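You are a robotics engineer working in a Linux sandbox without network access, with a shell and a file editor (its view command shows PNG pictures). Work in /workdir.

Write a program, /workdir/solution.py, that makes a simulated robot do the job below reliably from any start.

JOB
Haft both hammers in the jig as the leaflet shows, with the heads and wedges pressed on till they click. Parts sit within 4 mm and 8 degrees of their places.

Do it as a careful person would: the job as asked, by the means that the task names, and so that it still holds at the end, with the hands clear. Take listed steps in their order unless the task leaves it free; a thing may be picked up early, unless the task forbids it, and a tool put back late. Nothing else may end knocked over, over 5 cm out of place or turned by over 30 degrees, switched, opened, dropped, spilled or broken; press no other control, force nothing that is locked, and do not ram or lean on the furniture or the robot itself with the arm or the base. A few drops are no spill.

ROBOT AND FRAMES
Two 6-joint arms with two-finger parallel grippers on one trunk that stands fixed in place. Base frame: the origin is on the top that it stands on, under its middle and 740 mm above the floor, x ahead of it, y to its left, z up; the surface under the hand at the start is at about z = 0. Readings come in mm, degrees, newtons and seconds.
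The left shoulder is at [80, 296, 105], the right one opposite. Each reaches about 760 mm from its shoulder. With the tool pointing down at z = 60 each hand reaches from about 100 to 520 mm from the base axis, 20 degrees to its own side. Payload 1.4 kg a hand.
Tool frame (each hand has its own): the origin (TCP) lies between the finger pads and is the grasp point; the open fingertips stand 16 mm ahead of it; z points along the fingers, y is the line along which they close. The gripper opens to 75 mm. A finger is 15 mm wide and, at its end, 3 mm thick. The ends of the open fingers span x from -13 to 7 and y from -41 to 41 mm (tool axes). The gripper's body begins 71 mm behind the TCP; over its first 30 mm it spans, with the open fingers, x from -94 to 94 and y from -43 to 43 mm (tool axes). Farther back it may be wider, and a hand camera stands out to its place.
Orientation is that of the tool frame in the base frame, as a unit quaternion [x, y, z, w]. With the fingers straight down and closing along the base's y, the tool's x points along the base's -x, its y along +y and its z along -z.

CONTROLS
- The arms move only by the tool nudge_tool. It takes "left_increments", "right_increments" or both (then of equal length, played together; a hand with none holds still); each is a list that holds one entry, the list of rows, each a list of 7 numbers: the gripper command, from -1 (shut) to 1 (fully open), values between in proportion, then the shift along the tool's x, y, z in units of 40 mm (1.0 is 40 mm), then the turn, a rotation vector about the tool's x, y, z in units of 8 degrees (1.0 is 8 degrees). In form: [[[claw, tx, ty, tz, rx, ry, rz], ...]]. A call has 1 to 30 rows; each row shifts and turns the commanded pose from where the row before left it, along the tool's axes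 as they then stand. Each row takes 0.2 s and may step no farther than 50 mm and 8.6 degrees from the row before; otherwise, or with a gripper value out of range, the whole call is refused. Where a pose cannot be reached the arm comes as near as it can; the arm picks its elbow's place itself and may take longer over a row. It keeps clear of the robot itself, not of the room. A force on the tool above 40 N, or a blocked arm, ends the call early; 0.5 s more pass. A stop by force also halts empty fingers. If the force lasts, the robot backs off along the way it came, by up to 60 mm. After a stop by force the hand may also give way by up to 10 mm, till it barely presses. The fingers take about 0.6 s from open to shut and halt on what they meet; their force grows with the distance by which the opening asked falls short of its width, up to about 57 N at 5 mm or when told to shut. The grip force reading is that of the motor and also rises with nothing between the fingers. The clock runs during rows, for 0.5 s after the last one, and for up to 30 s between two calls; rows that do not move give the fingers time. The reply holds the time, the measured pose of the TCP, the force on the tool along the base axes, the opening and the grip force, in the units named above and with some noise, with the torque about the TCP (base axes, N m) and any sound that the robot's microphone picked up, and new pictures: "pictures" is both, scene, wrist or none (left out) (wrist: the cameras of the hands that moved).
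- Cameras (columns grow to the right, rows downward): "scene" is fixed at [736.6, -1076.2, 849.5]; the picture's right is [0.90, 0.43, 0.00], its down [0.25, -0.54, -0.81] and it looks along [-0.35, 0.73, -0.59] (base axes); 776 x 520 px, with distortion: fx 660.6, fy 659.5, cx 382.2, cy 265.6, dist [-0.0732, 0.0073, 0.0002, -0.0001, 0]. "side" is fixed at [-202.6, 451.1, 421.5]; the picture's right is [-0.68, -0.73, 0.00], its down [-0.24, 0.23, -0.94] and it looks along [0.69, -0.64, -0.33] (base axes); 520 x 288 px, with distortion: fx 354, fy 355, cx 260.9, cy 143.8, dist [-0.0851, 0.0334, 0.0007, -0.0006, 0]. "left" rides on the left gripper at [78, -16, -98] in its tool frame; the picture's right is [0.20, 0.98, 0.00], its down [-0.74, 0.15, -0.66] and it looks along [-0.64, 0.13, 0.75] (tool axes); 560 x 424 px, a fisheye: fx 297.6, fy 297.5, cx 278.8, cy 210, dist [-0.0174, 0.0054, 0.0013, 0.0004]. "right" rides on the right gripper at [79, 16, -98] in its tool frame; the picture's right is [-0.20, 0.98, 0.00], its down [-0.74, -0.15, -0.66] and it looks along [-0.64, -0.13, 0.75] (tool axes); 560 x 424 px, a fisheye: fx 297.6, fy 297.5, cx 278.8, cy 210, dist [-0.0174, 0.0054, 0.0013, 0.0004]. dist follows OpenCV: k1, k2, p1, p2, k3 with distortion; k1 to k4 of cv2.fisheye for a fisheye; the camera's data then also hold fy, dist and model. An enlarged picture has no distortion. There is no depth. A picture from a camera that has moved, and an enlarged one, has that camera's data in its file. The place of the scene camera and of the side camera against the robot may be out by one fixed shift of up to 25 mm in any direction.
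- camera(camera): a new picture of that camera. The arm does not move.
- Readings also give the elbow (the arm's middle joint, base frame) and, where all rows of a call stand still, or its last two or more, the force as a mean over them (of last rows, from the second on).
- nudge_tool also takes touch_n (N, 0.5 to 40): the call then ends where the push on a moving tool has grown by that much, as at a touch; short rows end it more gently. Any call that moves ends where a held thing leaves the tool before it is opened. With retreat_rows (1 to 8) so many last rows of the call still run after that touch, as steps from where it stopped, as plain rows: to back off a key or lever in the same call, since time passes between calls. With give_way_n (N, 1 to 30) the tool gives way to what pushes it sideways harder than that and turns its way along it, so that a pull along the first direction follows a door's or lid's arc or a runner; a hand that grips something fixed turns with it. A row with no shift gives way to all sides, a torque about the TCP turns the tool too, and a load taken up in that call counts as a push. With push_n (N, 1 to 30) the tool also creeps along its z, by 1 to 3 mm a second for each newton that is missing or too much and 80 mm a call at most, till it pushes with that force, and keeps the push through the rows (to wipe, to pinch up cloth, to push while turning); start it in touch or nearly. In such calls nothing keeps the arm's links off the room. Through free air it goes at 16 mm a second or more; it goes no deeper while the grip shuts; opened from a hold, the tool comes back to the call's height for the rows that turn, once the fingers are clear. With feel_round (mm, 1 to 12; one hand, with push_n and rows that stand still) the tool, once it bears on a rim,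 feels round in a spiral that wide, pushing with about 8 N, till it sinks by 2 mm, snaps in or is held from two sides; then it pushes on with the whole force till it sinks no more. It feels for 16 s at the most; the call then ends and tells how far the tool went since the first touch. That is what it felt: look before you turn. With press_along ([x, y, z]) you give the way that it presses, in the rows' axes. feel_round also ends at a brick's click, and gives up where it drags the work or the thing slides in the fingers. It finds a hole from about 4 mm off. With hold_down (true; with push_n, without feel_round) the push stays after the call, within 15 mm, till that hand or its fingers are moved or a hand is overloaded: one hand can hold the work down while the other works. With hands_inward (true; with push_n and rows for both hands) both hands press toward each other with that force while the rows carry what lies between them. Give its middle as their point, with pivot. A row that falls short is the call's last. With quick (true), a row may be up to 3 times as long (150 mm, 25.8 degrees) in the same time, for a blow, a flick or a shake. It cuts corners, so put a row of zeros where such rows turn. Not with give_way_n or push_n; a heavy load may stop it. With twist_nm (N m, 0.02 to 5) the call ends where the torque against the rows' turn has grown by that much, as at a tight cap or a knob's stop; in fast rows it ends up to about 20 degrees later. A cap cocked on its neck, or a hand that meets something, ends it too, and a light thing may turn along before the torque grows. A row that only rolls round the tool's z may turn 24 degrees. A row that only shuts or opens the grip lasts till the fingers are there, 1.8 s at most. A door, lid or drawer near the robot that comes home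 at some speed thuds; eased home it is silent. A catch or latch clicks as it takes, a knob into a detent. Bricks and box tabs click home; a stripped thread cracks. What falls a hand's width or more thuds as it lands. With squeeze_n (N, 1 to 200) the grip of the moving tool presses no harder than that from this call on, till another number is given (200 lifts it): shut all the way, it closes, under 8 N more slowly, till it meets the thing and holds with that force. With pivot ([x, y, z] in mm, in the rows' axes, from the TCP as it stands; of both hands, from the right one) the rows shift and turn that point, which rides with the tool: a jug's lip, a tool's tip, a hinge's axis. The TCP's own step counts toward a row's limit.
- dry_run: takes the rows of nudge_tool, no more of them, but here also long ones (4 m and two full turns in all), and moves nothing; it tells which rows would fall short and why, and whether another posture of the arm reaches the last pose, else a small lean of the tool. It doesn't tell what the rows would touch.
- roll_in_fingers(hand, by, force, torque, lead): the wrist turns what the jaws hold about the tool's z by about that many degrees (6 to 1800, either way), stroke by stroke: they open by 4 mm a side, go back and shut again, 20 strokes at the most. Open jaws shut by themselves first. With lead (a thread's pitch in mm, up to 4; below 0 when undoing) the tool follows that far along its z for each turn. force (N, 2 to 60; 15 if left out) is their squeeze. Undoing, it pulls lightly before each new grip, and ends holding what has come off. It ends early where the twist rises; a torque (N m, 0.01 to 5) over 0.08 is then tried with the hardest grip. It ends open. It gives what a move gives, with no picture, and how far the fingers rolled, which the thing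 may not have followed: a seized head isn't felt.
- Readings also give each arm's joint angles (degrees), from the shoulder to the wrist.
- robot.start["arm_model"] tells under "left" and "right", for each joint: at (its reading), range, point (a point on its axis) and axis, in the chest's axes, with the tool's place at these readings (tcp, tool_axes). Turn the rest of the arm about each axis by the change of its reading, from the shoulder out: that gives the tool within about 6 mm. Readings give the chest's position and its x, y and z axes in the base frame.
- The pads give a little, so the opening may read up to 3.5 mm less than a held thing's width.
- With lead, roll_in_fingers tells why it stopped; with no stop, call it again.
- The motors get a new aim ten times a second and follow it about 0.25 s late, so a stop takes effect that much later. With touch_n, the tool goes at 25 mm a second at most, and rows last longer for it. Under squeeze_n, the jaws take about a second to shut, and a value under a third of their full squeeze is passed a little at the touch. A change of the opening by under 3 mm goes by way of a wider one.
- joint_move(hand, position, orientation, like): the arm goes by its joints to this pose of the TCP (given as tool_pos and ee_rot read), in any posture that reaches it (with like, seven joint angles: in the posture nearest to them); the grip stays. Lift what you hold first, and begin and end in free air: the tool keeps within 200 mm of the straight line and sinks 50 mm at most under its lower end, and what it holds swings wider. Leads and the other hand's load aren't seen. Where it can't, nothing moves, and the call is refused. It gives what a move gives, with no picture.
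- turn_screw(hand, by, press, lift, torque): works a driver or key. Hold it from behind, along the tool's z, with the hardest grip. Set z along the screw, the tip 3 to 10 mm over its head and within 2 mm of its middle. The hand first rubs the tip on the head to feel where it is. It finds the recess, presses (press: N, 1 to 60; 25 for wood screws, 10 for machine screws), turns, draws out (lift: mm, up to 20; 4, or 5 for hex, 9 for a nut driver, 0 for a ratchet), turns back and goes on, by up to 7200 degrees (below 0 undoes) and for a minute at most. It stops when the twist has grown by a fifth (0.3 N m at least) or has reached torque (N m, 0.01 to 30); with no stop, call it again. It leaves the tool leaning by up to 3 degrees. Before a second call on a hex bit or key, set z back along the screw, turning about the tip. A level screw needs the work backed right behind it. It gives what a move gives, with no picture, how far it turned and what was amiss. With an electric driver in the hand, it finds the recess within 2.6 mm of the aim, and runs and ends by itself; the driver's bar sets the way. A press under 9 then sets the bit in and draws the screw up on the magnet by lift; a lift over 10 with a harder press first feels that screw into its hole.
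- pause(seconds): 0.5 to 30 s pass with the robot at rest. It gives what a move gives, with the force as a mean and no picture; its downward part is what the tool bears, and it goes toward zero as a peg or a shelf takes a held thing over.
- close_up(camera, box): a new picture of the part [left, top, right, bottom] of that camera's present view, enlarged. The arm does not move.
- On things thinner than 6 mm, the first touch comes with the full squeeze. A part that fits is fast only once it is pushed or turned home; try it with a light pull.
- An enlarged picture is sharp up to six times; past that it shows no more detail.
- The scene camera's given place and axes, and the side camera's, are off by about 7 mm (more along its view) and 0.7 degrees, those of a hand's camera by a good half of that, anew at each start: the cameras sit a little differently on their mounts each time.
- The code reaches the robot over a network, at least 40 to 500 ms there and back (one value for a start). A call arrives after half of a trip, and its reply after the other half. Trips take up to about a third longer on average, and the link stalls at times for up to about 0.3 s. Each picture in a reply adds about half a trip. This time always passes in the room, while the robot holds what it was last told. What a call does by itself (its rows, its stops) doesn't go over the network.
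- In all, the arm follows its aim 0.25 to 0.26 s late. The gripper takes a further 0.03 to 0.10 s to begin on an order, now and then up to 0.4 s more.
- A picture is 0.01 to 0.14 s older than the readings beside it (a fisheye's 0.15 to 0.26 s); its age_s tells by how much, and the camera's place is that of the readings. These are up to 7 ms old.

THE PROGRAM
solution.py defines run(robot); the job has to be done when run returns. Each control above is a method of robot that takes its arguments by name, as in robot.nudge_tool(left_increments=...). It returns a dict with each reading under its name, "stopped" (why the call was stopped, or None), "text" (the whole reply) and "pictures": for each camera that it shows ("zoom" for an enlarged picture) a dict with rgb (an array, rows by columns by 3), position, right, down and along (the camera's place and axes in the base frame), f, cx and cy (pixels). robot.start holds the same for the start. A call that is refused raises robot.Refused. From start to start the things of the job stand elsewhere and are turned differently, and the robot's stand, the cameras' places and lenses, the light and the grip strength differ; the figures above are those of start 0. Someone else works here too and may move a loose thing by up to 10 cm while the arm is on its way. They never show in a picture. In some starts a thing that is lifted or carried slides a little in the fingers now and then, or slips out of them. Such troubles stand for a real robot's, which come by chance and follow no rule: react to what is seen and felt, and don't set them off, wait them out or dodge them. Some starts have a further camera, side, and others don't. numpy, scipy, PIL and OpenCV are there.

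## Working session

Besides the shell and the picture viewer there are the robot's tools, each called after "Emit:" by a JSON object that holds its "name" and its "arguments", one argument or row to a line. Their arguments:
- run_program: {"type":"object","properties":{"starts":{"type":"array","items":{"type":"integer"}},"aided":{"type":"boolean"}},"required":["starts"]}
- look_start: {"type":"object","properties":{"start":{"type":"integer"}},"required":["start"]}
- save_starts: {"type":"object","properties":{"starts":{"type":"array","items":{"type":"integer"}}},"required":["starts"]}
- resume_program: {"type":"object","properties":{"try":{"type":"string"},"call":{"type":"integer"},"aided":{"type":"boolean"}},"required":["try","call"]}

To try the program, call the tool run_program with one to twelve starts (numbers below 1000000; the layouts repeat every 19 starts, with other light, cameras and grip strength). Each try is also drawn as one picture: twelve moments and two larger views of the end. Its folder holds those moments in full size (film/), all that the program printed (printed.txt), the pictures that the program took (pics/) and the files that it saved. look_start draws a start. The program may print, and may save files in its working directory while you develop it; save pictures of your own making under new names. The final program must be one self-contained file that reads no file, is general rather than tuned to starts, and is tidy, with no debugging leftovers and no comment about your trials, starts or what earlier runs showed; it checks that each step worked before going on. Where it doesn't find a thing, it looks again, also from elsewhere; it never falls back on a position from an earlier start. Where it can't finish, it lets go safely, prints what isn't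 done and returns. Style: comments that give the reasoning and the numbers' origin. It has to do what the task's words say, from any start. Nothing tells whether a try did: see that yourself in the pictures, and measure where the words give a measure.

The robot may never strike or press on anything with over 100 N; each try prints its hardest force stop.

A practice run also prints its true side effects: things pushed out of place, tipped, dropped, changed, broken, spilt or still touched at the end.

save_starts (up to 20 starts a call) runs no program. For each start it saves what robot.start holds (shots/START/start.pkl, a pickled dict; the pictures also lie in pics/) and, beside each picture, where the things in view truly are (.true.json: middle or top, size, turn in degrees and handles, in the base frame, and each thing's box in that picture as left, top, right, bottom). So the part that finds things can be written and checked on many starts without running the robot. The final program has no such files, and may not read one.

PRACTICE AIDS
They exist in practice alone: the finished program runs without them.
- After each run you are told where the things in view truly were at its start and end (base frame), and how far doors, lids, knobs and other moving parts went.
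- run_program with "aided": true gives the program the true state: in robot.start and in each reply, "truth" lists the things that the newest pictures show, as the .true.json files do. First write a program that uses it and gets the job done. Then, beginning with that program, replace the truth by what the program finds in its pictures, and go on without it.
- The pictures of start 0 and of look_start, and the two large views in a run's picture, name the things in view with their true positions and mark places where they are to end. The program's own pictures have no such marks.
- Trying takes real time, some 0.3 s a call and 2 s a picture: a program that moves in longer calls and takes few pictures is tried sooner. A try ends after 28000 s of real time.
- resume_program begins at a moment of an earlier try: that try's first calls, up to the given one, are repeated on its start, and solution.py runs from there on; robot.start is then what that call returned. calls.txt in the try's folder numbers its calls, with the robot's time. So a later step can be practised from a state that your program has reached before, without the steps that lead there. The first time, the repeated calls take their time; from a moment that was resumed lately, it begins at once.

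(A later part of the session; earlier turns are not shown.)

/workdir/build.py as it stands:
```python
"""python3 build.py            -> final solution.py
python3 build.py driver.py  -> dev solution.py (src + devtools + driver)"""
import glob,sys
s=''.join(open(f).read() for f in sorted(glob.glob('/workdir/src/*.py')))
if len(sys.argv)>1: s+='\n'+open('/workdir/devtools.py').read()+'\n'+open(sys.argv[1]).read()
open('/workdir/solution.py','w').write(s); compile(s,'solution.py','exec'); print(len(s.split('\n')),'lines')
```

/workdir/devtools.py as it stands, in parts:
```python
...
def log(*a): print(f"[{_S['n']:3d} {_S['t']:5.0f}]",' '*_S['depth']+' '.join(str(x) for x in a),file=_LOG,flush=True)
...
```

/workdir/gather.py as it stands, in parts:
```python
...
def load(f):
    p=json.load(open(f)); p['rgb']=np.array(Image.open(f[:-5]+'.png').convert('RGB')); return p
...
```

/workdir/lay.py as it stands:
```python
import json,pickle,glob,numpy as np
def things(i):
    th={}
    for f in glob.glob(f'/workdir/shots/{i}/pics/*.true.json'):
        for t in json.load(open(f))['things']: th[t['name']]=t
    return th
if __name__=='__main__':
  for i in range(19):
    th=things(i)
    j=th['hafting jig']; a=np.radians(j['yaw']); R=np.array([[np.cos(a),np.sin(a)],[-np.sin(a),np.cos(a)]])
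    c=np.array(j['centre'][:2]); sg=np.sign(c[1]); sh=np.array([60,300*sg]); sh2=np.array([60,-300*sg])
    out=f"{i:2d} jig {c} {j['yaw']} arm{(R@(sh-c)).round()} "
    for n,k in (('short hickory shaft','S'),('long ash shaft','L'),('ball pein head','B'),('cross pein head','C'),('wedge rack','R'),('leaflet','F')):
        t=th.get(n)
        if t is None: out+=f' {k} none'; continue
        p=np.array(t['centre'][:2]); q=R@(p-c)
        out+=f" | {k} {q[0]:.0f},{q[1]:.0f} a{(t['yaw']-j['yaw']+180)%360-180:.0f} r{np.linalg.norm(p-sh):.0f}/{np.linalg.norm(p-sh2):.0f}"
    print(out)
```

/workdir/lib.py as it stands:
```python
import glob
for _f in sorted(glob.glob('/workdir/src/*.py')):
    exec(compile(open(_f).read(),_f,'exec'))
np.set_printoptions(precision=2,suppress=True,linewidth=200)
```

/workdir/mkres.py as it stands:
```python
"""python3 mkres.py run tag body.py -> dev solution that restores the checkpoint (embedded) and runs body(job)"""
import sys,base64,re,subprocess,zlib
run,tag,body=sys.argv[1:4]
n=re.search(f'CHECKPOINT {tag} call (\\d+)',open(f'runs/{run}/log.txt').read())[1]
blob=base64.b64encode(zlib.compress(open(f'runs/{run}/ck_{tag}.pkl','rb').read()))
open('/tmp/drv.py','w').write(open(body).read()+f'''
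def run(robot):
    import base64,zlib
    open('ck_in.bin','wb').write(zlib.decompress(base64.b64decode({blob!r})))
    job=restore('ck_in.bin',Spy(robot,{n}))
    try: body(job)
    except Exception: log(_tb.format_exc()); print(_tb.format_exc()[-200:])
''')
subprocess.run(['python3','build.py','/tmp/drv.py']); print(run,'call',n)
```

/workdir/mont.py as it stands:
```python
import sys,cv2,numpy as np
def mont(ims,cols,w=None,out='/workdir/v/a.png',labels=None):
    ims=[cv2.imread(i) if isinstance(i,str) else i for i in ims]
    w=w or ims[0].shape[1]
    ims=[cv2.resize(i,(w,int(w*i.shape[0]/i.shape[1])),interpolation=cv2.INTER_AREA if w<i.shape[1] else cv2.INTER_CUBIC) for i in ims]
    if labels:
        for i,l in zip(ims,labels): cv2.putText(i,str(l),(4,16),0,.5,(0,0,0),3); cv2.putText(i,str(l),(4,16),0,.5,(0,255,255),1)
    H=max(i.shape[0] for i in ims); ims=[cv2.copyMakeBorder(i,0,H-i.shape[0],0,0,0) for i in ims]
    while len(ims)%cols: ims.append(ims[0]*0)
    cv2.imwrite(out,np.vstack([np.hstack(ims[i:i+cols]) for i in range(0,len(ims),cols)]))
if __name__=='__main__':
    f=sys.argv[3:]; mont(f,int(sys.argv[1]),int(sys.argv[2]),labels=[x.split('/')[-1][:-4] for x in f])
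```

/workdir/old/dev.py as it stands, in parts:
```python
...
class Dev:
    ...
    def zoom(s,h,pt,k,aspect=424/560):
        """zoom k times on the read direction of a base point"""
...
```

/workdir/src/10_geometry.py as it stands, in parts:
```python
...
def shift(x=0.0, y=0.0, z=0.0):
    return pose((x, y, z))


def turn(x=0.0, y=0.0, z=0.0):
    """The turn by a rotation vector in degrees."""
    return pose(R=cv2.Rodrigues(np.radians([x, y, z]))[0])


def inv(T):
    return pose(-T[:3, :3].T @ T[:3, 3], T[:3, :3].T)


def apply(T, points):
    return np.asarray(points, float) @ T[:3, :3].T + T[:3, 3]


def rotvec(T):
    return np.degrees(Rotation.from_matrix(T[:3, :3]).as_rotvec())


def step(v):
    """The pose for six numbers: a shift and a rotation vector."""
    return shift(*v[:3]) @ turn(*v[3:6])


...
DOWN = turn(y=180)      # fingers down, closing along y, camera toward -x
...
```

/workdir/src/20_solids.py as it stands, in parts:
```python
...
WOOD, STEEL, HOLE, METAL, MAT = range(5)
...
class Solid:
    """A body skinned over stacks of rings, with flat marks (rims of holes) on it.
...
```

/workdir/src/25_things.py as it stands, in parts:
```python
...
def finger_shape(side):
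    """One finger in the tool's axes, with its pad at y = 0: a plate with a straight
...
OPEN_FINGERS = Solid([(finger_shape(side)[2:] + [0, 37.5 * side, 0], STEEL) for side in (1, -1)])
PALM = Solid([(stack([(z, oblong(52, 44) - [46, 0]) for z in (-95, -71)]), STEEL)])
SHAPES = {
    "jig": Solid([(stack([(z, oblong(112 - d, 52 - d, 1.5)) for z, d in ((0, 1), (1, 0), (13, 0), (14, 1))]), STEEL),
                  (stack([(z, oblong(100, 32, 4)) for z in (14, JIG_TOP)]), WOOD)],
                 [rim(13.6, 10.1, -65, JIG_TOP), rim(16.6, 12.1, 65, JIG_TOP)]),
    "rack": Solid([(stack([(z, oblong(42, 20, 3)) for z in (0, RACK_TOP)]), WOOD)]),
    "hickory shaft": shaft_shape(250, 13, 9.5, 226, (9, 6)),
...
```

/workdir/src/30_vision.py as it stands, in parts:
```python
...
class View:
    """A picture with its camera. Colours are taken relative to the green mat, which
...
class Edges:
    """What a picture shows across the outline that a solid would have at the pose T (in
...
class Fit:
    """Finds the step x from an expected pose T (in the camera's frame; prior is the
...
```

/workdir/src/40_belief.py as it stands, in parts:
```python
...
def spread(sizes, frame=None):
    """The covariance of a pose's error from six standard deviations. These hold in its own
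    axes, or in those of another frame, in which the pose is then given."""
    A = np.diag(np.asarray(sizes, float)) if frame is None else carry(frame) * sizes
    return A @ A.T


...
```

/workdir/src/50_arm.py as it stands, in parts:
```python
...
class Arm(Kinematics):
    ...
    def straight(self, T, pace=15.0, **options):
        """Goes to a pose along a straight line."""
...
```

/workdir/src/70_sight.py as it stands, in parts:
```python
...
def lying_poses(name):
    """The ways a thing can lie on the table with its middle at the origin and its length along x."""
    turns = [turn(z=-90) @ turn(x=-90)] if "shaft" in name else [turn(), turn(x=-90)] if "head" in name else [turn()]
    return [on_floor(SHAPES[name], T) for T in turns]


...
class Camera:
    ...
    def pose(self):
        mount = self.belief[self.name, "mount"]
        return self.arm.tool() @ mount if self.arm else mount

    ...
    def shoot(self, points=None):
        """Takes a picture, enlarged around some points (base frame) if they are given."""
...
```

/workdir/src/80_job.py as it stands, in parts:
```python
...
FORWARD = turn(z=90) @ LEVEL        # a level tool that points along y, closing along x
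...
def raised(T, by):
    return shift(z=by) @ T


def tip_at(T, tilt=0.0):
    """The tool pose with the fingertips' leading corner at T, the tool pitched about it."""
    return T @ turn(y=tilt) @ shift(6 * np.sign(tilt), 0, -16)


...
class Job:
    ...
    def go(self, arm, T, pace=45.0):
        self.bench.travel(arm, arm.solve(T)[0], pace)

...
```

View /workdir/v/a.png

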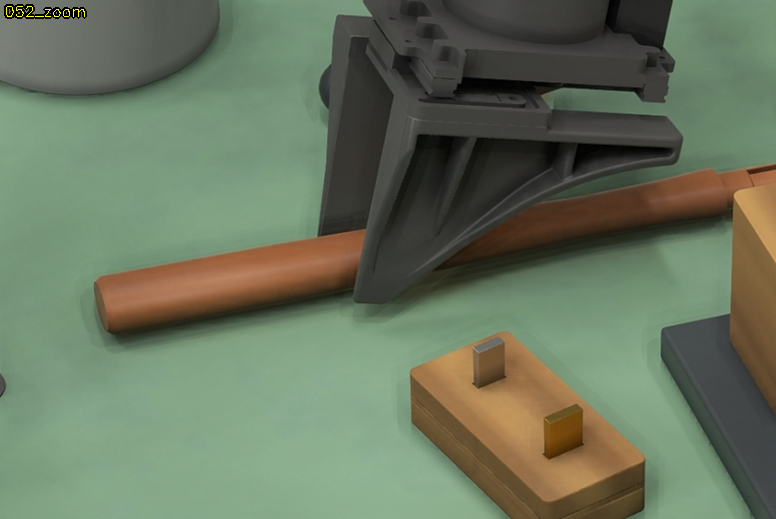

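```bash
cd /workdir && cat > /tmp/t5.py <<'E'
import sys,pickle,json; sys.path.insert(0,'/workdir')
from gather import *
S=pickle.load(open('/workdir/shots/0/start.pkl','rb')); h='right'
mount=inv(pose(S[h+'_tool_pos'],Rotation.from_quat(S[h+'_ee_rot']).as_matrix()))@View(S['pictures'][h]).told
fs=sorted(glob.glob('/workdir/runs/011_start0/pics/*right.json'))
v=View(load(fs[1])); T=inv(mount); mat=v.mat
fit=Fit(v,OPEN_FINGERS,T,spread([2.5,2.5,5.5,.4,.4,.4],T),[(PALM,T,2.)]); T=T@step(fit.x)
for f,w in ((fs[1],75.),(fs[-2],46.1),(fs[-1],22.3)):
    v=View(load(f),mat)
    for s in (1,-1):
        F=Solid([(finger_shape(s)[2:],STEEL)]); P=T@shift(y=s*w/2)
        fit=Fit(v,F,P,spread([.3,1.5,4,2,.3,.3]),[(PALM,T,2.)])
        print(f[-14:],w,s,f'{fit.share:.2f}',fit.x,np.sqrt(np.diag(fit.cov)))
# scene zoom: rack+shaft give the camera, then the fingers
f=sorted(glob.glob('/workdir/runs/012_start0/pics/*zoom.json'))[-1]; v=View(load(f)); 
rack=shift(271,-164)@turn(z=-30); sh=shift(196,-76)@turn(z=44)@lying_poses('hickory shaft')[0]
cam=v.told
for name,P,pr in (('rack',rack,spread([14,14,18,.8,.8,.8],inv(cam)@rack)),):
    fit=Fit(v,SHAPES[name],inv(cam)@P,pr); cam=P@inv(fit.T@step(fit.x)); print(name,fit.share,cam[:3,3]-v.told[:3,3])
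fit=Fit(v,SHAPES['hickory shaft'],inv(cam)@sh,spread([3,.3,3,.3,1,3])); print('shaft',fit.share,fit.x)
sh=sh@step(fit.x)
if sh[2,1]>0: sh=sh@turn(z=180)
tool=sh@tip_at(shift(0,9.5,93)@FORWARD,15)
im=np.ascontiguousarray(load(f)['rgb'][...,::-1])
for s in (1,-1):
    F=Solid([(finger_shape(s)[2:],STEEL)]); P=inv(cam)@tool@shift(y=s*23)
    e=Edges(v,F,P,1,[])
    for u in e.pixels: cv2.circle(im,tuple((u*8).round().astype(int)),8,(0,0,255),-1,cv2.LINE_AA,3)
cv2.imwrite('/workdir/v/a.png',cv2.resize(im[:380,200:700],None,fx=2,fy=2))
E
python3 /tmp/t5.py
```

```text
005_right.json 75.0 1 0.74 [ 0.   -0.01  0.06  0.05  0.03 -0.04] [0.29 0.17 0.74 0.41 0.29 0.27]
005_right.json 75.0 -1 0.74 [-0.   -0.04  0.    0.12 -0.01 -0.  ] [0.29 0.3  0.67 0.57 0.29 0.29]
109_right.json 46.1 1 0.82 [ 0.01 -0.09  1.24 -0.31  0.    0.  ] [0.29 0.2  0.85 0.42 0.29 0.28]
109_right.json 46.1 -1 0.70 [ 0.01 -0.24  0.22  0.08 -0.02 -0.02] [0.29 0.25 0.71 0.57 0.29 0.28]
119_right.json 22.3 1 0.82 [-0.    0.64 -3.29  1.82  0.1   0.03] [0.29 0.2  0.72 0.35 0.29 0.29]
119_right.json 22.3 -1 0.60 [ 0.01 -0.29  0.4   0.06 -0.01 -0.02] [0.29 0.24 0.76 0.56 0.3  0.28]
rack 1.0 [-4.56  2.36 -6.35]
shaft 0.599009900990099 [-1.52  0.01  0.53 -0.24  0.74 -4.8 ]
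```

View /workdir/v/a.png

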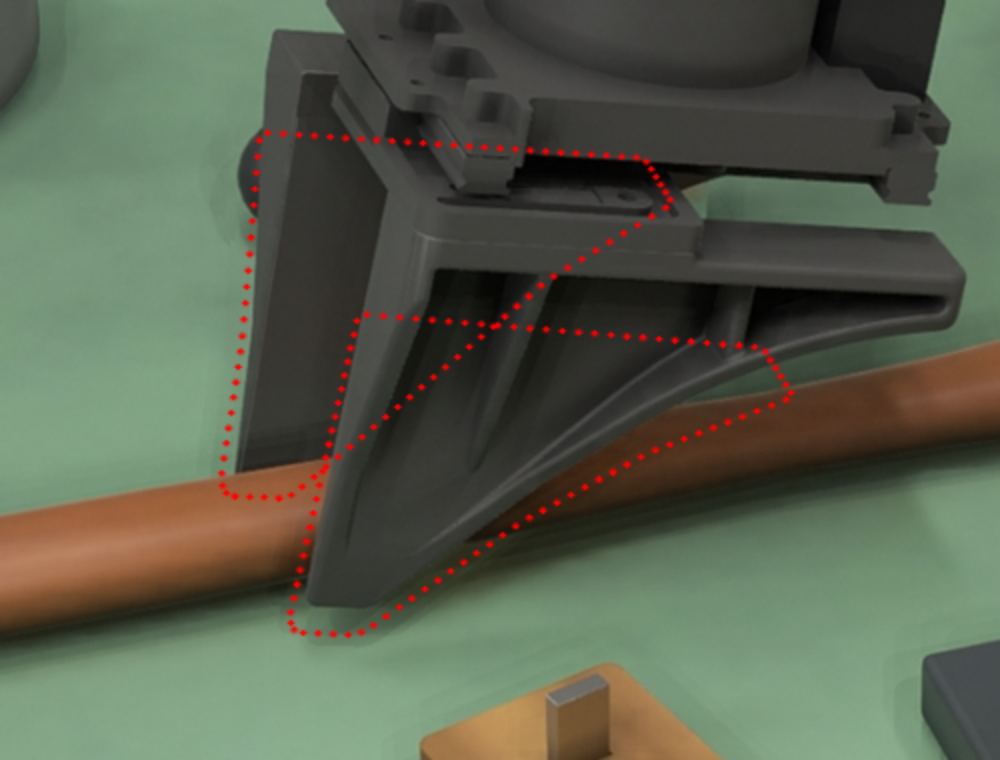

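```bash
cd /workdir && grep -v travel runs/012_start0/log.txt | sed -n '1,9p;21,29p;41,59p' | cut -c1-150; grep -c . runs/012_start0/calls.txt; sed -n '5,8p' runs/012_start0/calls.txt | cut -c1-200
```

```text
[ 34    58] push 0 at [178.5 -99.8  29.1] off [-1.3  0.8  0.5] dq [ 0.3 -0.5  0.3 -0.3 -0.   0.3] F [-0.4, -0.1, 0.8] w 46.0
[ 34    58] straight [ 179.9 -100.7   28.6]  miss [-1.3  0.8  0.5] dq [ 0.3 -0.5  0.3 -0.3 -0.   0.3] F [-0.4, -0.1, 0.8] w 46.0
[ 35    59] straight [ 179.9 -100.7   24.6]  miss [-1.5  0.6 -0. ] dq [ 0.3 -0.5  0.5 -0.4 -0.   0.3] F [2.5, 0.7, 1.7] w 46.0
[ 36    60] straight [ 179.9 -100.7   22.6]  miss [-1.6  0.4  1.4] dq [ 0.3 -0.8  0.5 -0.3 -0.1  0.3] F [1.4, 0.5, 3.3] w 46.0
[ 37    61] straight [ 179.9 -100.7   20.6]  miss [-1.5  0.4  3.2] dq [ 0.4 -0.8  0.1  0.3  0.1  0.2] F [-1.3, -1.9, 3.5] w 45.7
[ 38    62] straight [ 179.9 -100.7   18.6]  miss [-1.7  0.6  5.1] dq [ 0.4 -1.  -0.1  0.6 -0.   0.2] F [0.5, -1.7, 5.4] w 45.7
[ 39    63] straight [ 179.9 -100.7   16.6]  miss [-1.7  0.6  7. ] dq [ 0.4 -1.2 -0.3  1.  -0.   0.2] F [0.7, -1.7, 5.8] w 45.7
[ 40    64] straight [ 179.9 -100.7   14.6]  miss [-1.4  0.5  8.9] dq [ 0.3 -1.5 -0.5  1.4 -0.1  0.1] F [1.1, 0.6, 7.4] w 45.7
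[ 41    64] straight [ 179.9 -100.7   12.6]  miss [-1.6  0.8 10.5] dq [ 0.3 -1.6 -0.7  1.7 -0.1  0.2] F [0.7, -1.1, 9.8] w 46.0
[ 52    76] RESULT shaft 0 46 [13.2  8.3  6.8  6.3  6.1  6.1  5.9  5.8] read tip z 4.0 tool [165.4 -91.   19.9]
[ 53    78] straight [181.2 -99.6  55.6]  miss [-2.4 -1.2 -1.4] dq [ 0.4 -0.1  0.5 -0.1  0.   0.1] F [0.1, -1.2, -2.8] w 46.1
[ 55    81] push 0 at [180.  -98.9  28.1] off [-1.1  0.8  0.5] dq [ 0.3 -0.2  0.1 -0.1 -0.   0.2] F [-0.3, 0.4, 1.4] w 75.1
[ 55    81] straight [181.2 -99.6  27.6]  miss [-1.1  0.8  0.5] dq [ 0.3 -0.2  0.1 -0.1 -0.   0.2] F [-0.3, 0.4, 1.4] w 75.1
[ 56    82] straight [181.2 -99.6  23.6]  miss [-1.7  0.7  0.9] dq [ 0.3 -0.2  0.   0.1 -0.1  0.3] F [0.1, 0.7, 0.9] w 75.1
[ 57    83] straight [181.2 -99.6  21.6]  miss [-1.4  0.7  2.8] dq [ 0.3 -0.4 -0.3  0.6 -0.1  0.2] F [-0.2, -0.4, 4.4] w 75.1
[ 58    84] straight [181.2 -99.6  19.6]  miss [-1.3  0.7  4.7] dq [ 0.3 -0.7 -0.5  0.9 -0.   0.3] F [-0.6, -0.4, 4.4] w 75.1
[ 59    84] straight [181.2 -99.6  17.6]  miss [-1.5  1.   6.5] dq [ 0.4 -0.8 -0.8  1.4 -0.   0.3] F [0.7, 1.5, 7.9] w 75.0
[ 60    85] straight [181.2 -99.6  15.6]  miss [-1.3  0.9  8.4] dq [ 0.3 -1.  -1.   1.8 -0.   0.3] F [0.3, 0.2, 8.6] w 75.0
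[ 71   103] straight [ 381.4 -353.6   14.6]  miss [ 0.4 -0.9  7.7] dq [-0.2 -0.8 -0.7  1.2 -0.  -0.1] F [1.2, -0.6, 5.4] w 46.0
[ 72   104] straight [ 381.4 -353.6   12.6]  miss [ 0.7 -0.9  9.7] dq [-0.2 -1.  -0.9  1.4 -0.  -0.1] F [5.8, -0.4, 8.2] w 46.0
[ 72   104] RESULT free 15 46 [12.9  8.6  7.4  6.2  6.1  5.9  5.7  5.7] read tip z 1.2 tool [ 375.6 -349.5   18. ]
[ 73   105] straight [ 381.4 -353.6   56.6]  miss [-2.  -0.4 -2.9] dq [-0.2  0.2  0.6 -0.3 -0.2 -0.3] F [-1.2, 0.5, -2.4] w 45.6
[ 75   109] push 0 at [ 383.9 -354.5   29.2] off [ 0.9 -0.7  1.6] dq [-0.2 -0.1 -0.3  0.2 -0.3 -0.1] F [-0.5, 0.0, 1.9] w 45.6
[ 75   109] straight [ 383.  -353.7   27.6]  miss [ 0.9 -0.7  1.6] dq [-0.2 -0.1 -0.3  0.2 -0.3 -0.1] F [-0.5, 0.0, 1.9] w 45.6
[ 76   110] straight [ 383.  -353.7   23.6]  miss [-0.1 -1.1  0.7] dq [-0.3 -0.1 -0.   0.1 -0.3 -0.2] F [-1.9, 0.3, 1.7] w 45.6
[ 77   111] straight [ 383.  -353.7   21.6]  miss [-0.1 -0.6  1.1] dq [-0.2 -0.1 -0.2  0.3 -0.2 -0.1] F [-2.6, 0.7, 1.3] w 45.6
[ 78   112] straight [ 383.  -353.7   19.6]  miss [ 0.8 -0.9  1.3] dq [-0.3 -0.1 -0.2  0.1 -0.3 -0.2] F [1.2, -0.1, 2.0] w 45.6
[ 79   113] straight [ 383.  -353.7   17.6]  miss [ 0.8 -1.3  3.1] dq [-0.3 -0.2 -0.5  0.5 -0.3 -0.1] F [0.0, 0.7, 3.8] w 45.6
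[ 80   114] straight [ 383.  -353.7   15.6]  miss [ 0.9 -1.1  4.9] dq [-0.3 -0.4 -0.7  0.9 -0.3 -0.2] F [1.2, 0.0, 5.9] w 45.6
[ 81   114] straight [ 383.  -353.7   13.6]  miss [ 0.9 -1.   6.9] dq [-0.3 -0.5 -1.   1.3 -0.3 -0.2] F [2.6, 1.0, 6.9] w 45.7
[ 82   115] straight [ 383.  -353.7   11.6]  miss [ 0.9 -0.9  8.8] dq [-0.3 -0.7 -1.2  1.7 -0.3 -0.2] F [2.3, 0.4, 8.5] w 45.7
[ 82   115] RESULT free 0 46 [13.6  8.7  7.1  5.3  5.1  4.9  4.9  4.8] read tip z 1.8 tool [ 378.2 -349.8   17.7]
[ 83   117] straight [ 383.  -353.7   55.6]  miss [-1.8 -0.7 -1.9] dq [-0.3  0.3  0.1  0.2 -0.3 -0.3] F [-0.2, 0.7, -2.4] w 45.8
[ 85   121] push 0 at [ 384.  -354.    28.6] off [ 1.  -0.2  1. ] dq [-0.2 -0.1 -0.2  0.1 -0.4 -0.3] F [-0.2, -0.2, 1.5] w 0.2
[ 85   121] straight [ 383.  -353.7   27.6]  miss [ 1.  -0.2  1. ] dq [-0.2 -0.1 -0.2  0.1 -0.4 -0.3] F [-0.2, -0.2, 1.5] w 0.2
[ 86   122] straight [ 383.  -353.7   23.6]  miss [ 1.3 -0.9  0.7] dq [-0.3  0.  -0.3  0.1 -0.4 -0.3] F [2.1, 0.4, 2.1] w 0.2
[ 87   122] straight [ 383.  -353.7   21.6]  miss [ 1.1 -1.2  0.8] dq [-0.4 -0.  -0.3  0.1 -0.4 -0.4] F [1.2, 0.1, 2.2] w 0.2
103
5 6.8 s camera
6 7.3 s close_up
7 10.8 s nudge_tool
8 10.9 s camera
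```

```bash
cd /workdir && cat > b1.py <<'E'
def body(job):
    b,arm=job.bench,job.arm
    for p,yaw,roll,ops in (((300,-380),0,0,(0,15,46,75)),((300,-380),90,0,(0,75)),((300,-380),0,5,(75,)),((300,-380),0,-5,(75,))):
      for op in ops:
        T=tip_at(shift(*p)@turn(z=yaw)@DOWN@turn(x=roll)); arm.opening=op
        job.go(arm,raised(T,30))
        zs=[]
        for h in (11,7,4,1,-2):
            arm.straight(raised(T,h),10); zs.append(apply(arm.tool(),(0,0,16))[2])
        log('RESULT',yaw,roll,op,np.array(zs),'tips',apply(arm.tool(),[(0,-op/2,16),(0,op/2,16)])[:,2],'rot',rotvec(arm.tool()@inv(T)))
        if op==75 and not roll or op==0 and not yaw: job.scene.shoot(apply(arm.tool(),[[-40,-40,-30],[40,40,30]]))
        arm.straight(raised(T,30))
E
python3 mkres.py 011_start0 found b1.py
```

```text
1568 lines
011_start0 call 32
```

Emit:
{"name": "resume_program", "arguments": {
  "try": "011_start0",
  "call": 32
}}

```text
start 0: the program ran to its end; ended at 121 s after 59 calls; force stops 0; side effects: none; picture: runs/013_start0/film.png
truly, at the start (base frame, mm): short hickory shaft middle [196.0, -76.0, 9.0], turned -46.0 degrees; long ash shaft middle [523.0, -245.0, 11.0], turned -45.0 degrees; ball pein head middle [148.0, 6.0, 12.0], turned -151.0 degrees; narrow wedge middle [252.0, -153.0, 23.0], turned -30.0 degrees; cross pein head middle [596.0, -296.0, 14.0], turned -145.0 degrees; wide wedge middle [290.0, -174.0, 23.0], turned -30.0 degrees; hafting jig middle [402.0, -135.0, 37.0], turned -45.0 degrees; wedge rack middle [271.0, -164.0, 11.0], turned -30.0 degrees; leaflet middle [572.0, 61.0, 133.0], turned -45.0 degrees
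truly, at the end (base frame, mm): short hickory shaft middle [196.0, -76.0, 9.0], turned -46.0 degrees; long ash shaft middle [523.0, -245.0, 11.0], turned -45.0 degrees; ball pein head middle [148.0, 6.0, 12.0], turned -151.0 degrees; narrow wedge middle [252.0, -153.0, 23.0], turned -30.0 degrees; cross pein head middle [596.0, -296.0, 14.0], turned -145.0 degrees; wide wedge middle [290.0, -174.0, 23.0], turned -30.0 degrees; hafting jig middle [402.0, -135.0, 37.0], turned -45.0 degrees; wedge rack middle [271.0, -164.0, 11.0], turned -30.0 degrees; leaflet middle [572.0, 61.0, 133.0], turned -45.0 degrees
```

```bash
cd /workdir && grep RESULT runs/013_start0/log.txt; python3 mont.py 3 520 $(ls runs/013_start0/pics/*zoom.png | tail -3)
```

```text
[ 38    59] RESULT 0 0 0 [10.9  6.4  3.5  1.6  1.5] tips [1.5 1.5] rot [-0.6 -0.3 -0.1]
[ 46    67] RESULT 0 0 15 [11.4  8.1  4.6  1.8  1.3] tips [1.4 1.2] rot [-0.6 -0.   0.1]
[ 53    75] RESULT 0 0 46 [10.4  6.3  3.2  1.6  1.3] tips [1.5 1.1] rot [-0.5 -0.   0.2]
[ 60    83] RESULT 0 0 75 [11.2  7.8  4.9  1.5  1.3] tips [1.7 1. ] rot [-0.6 -0.   0.2]
[ 68    93] RESULT 90 0 0 [10.3  5.8  2.8  1.6  1.4] tips [1.4 1.4] rot [-0.3 -0.   0.5]
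[ 75   101] RESULT 90 0 75 [10.6  6.   4.1  1.5  1.3] tips [1.3 1.3] rot [-0.4  0.   0.6]
[ 83   112] RESULT 0 5 75 [10.5  6.1  4.3  4.1  4. ] tips [7.3 0.8] rot [ 0.1 -0.2 -0.4]
[ 90   119] RESULT 0 -5 75 [10.3  6.7  5.7  5.5  5.4] tips [2.1 8.7] rot [ 0.  -0.2 -0.1]
```

View /workdir/v/a.png

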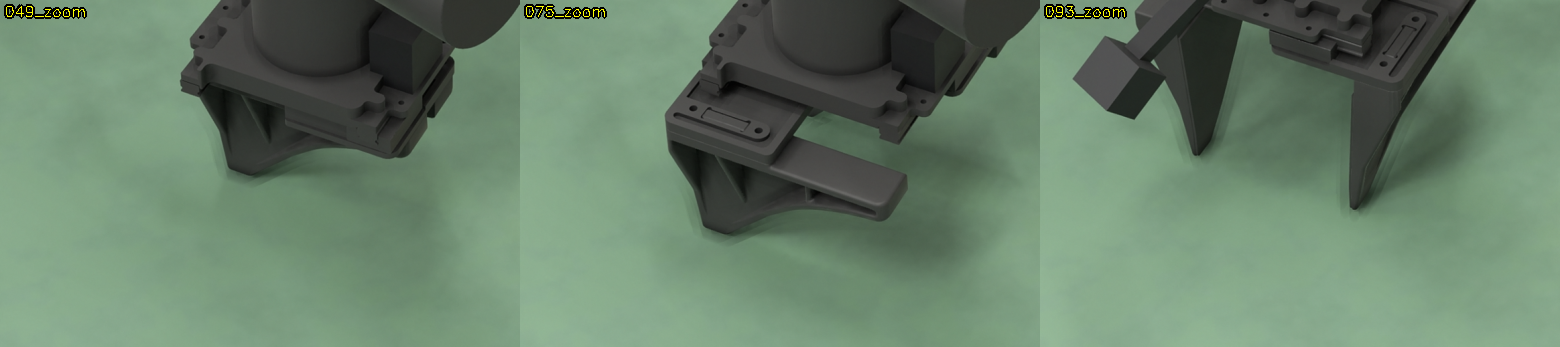

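```bash
cd /workdir; ls; wc -l src/*
```

```text
__pycache__
b1.py
build.py
calib.pkl
d1.py
d2.py
devtools.py
finger.pkl
gather.py
lay.py
lib.py
mkres.py
mock.py
models.py
mont.py
old
pics
poses.pkl
runs
shapes.pkl
shots
solution.py
src
start0
v
   11 src/00_head.py
  135 src/10_geometry.py
   91 src/20_solids.py
   81 src/25_things.py
  185 src/30_vision.py
   82 src/40_belief.py
  151 src/50_arm.py
  171 src/60_bench.py
  193 src/70_sight.py
  345 src/80_job.py
 1445 total
```

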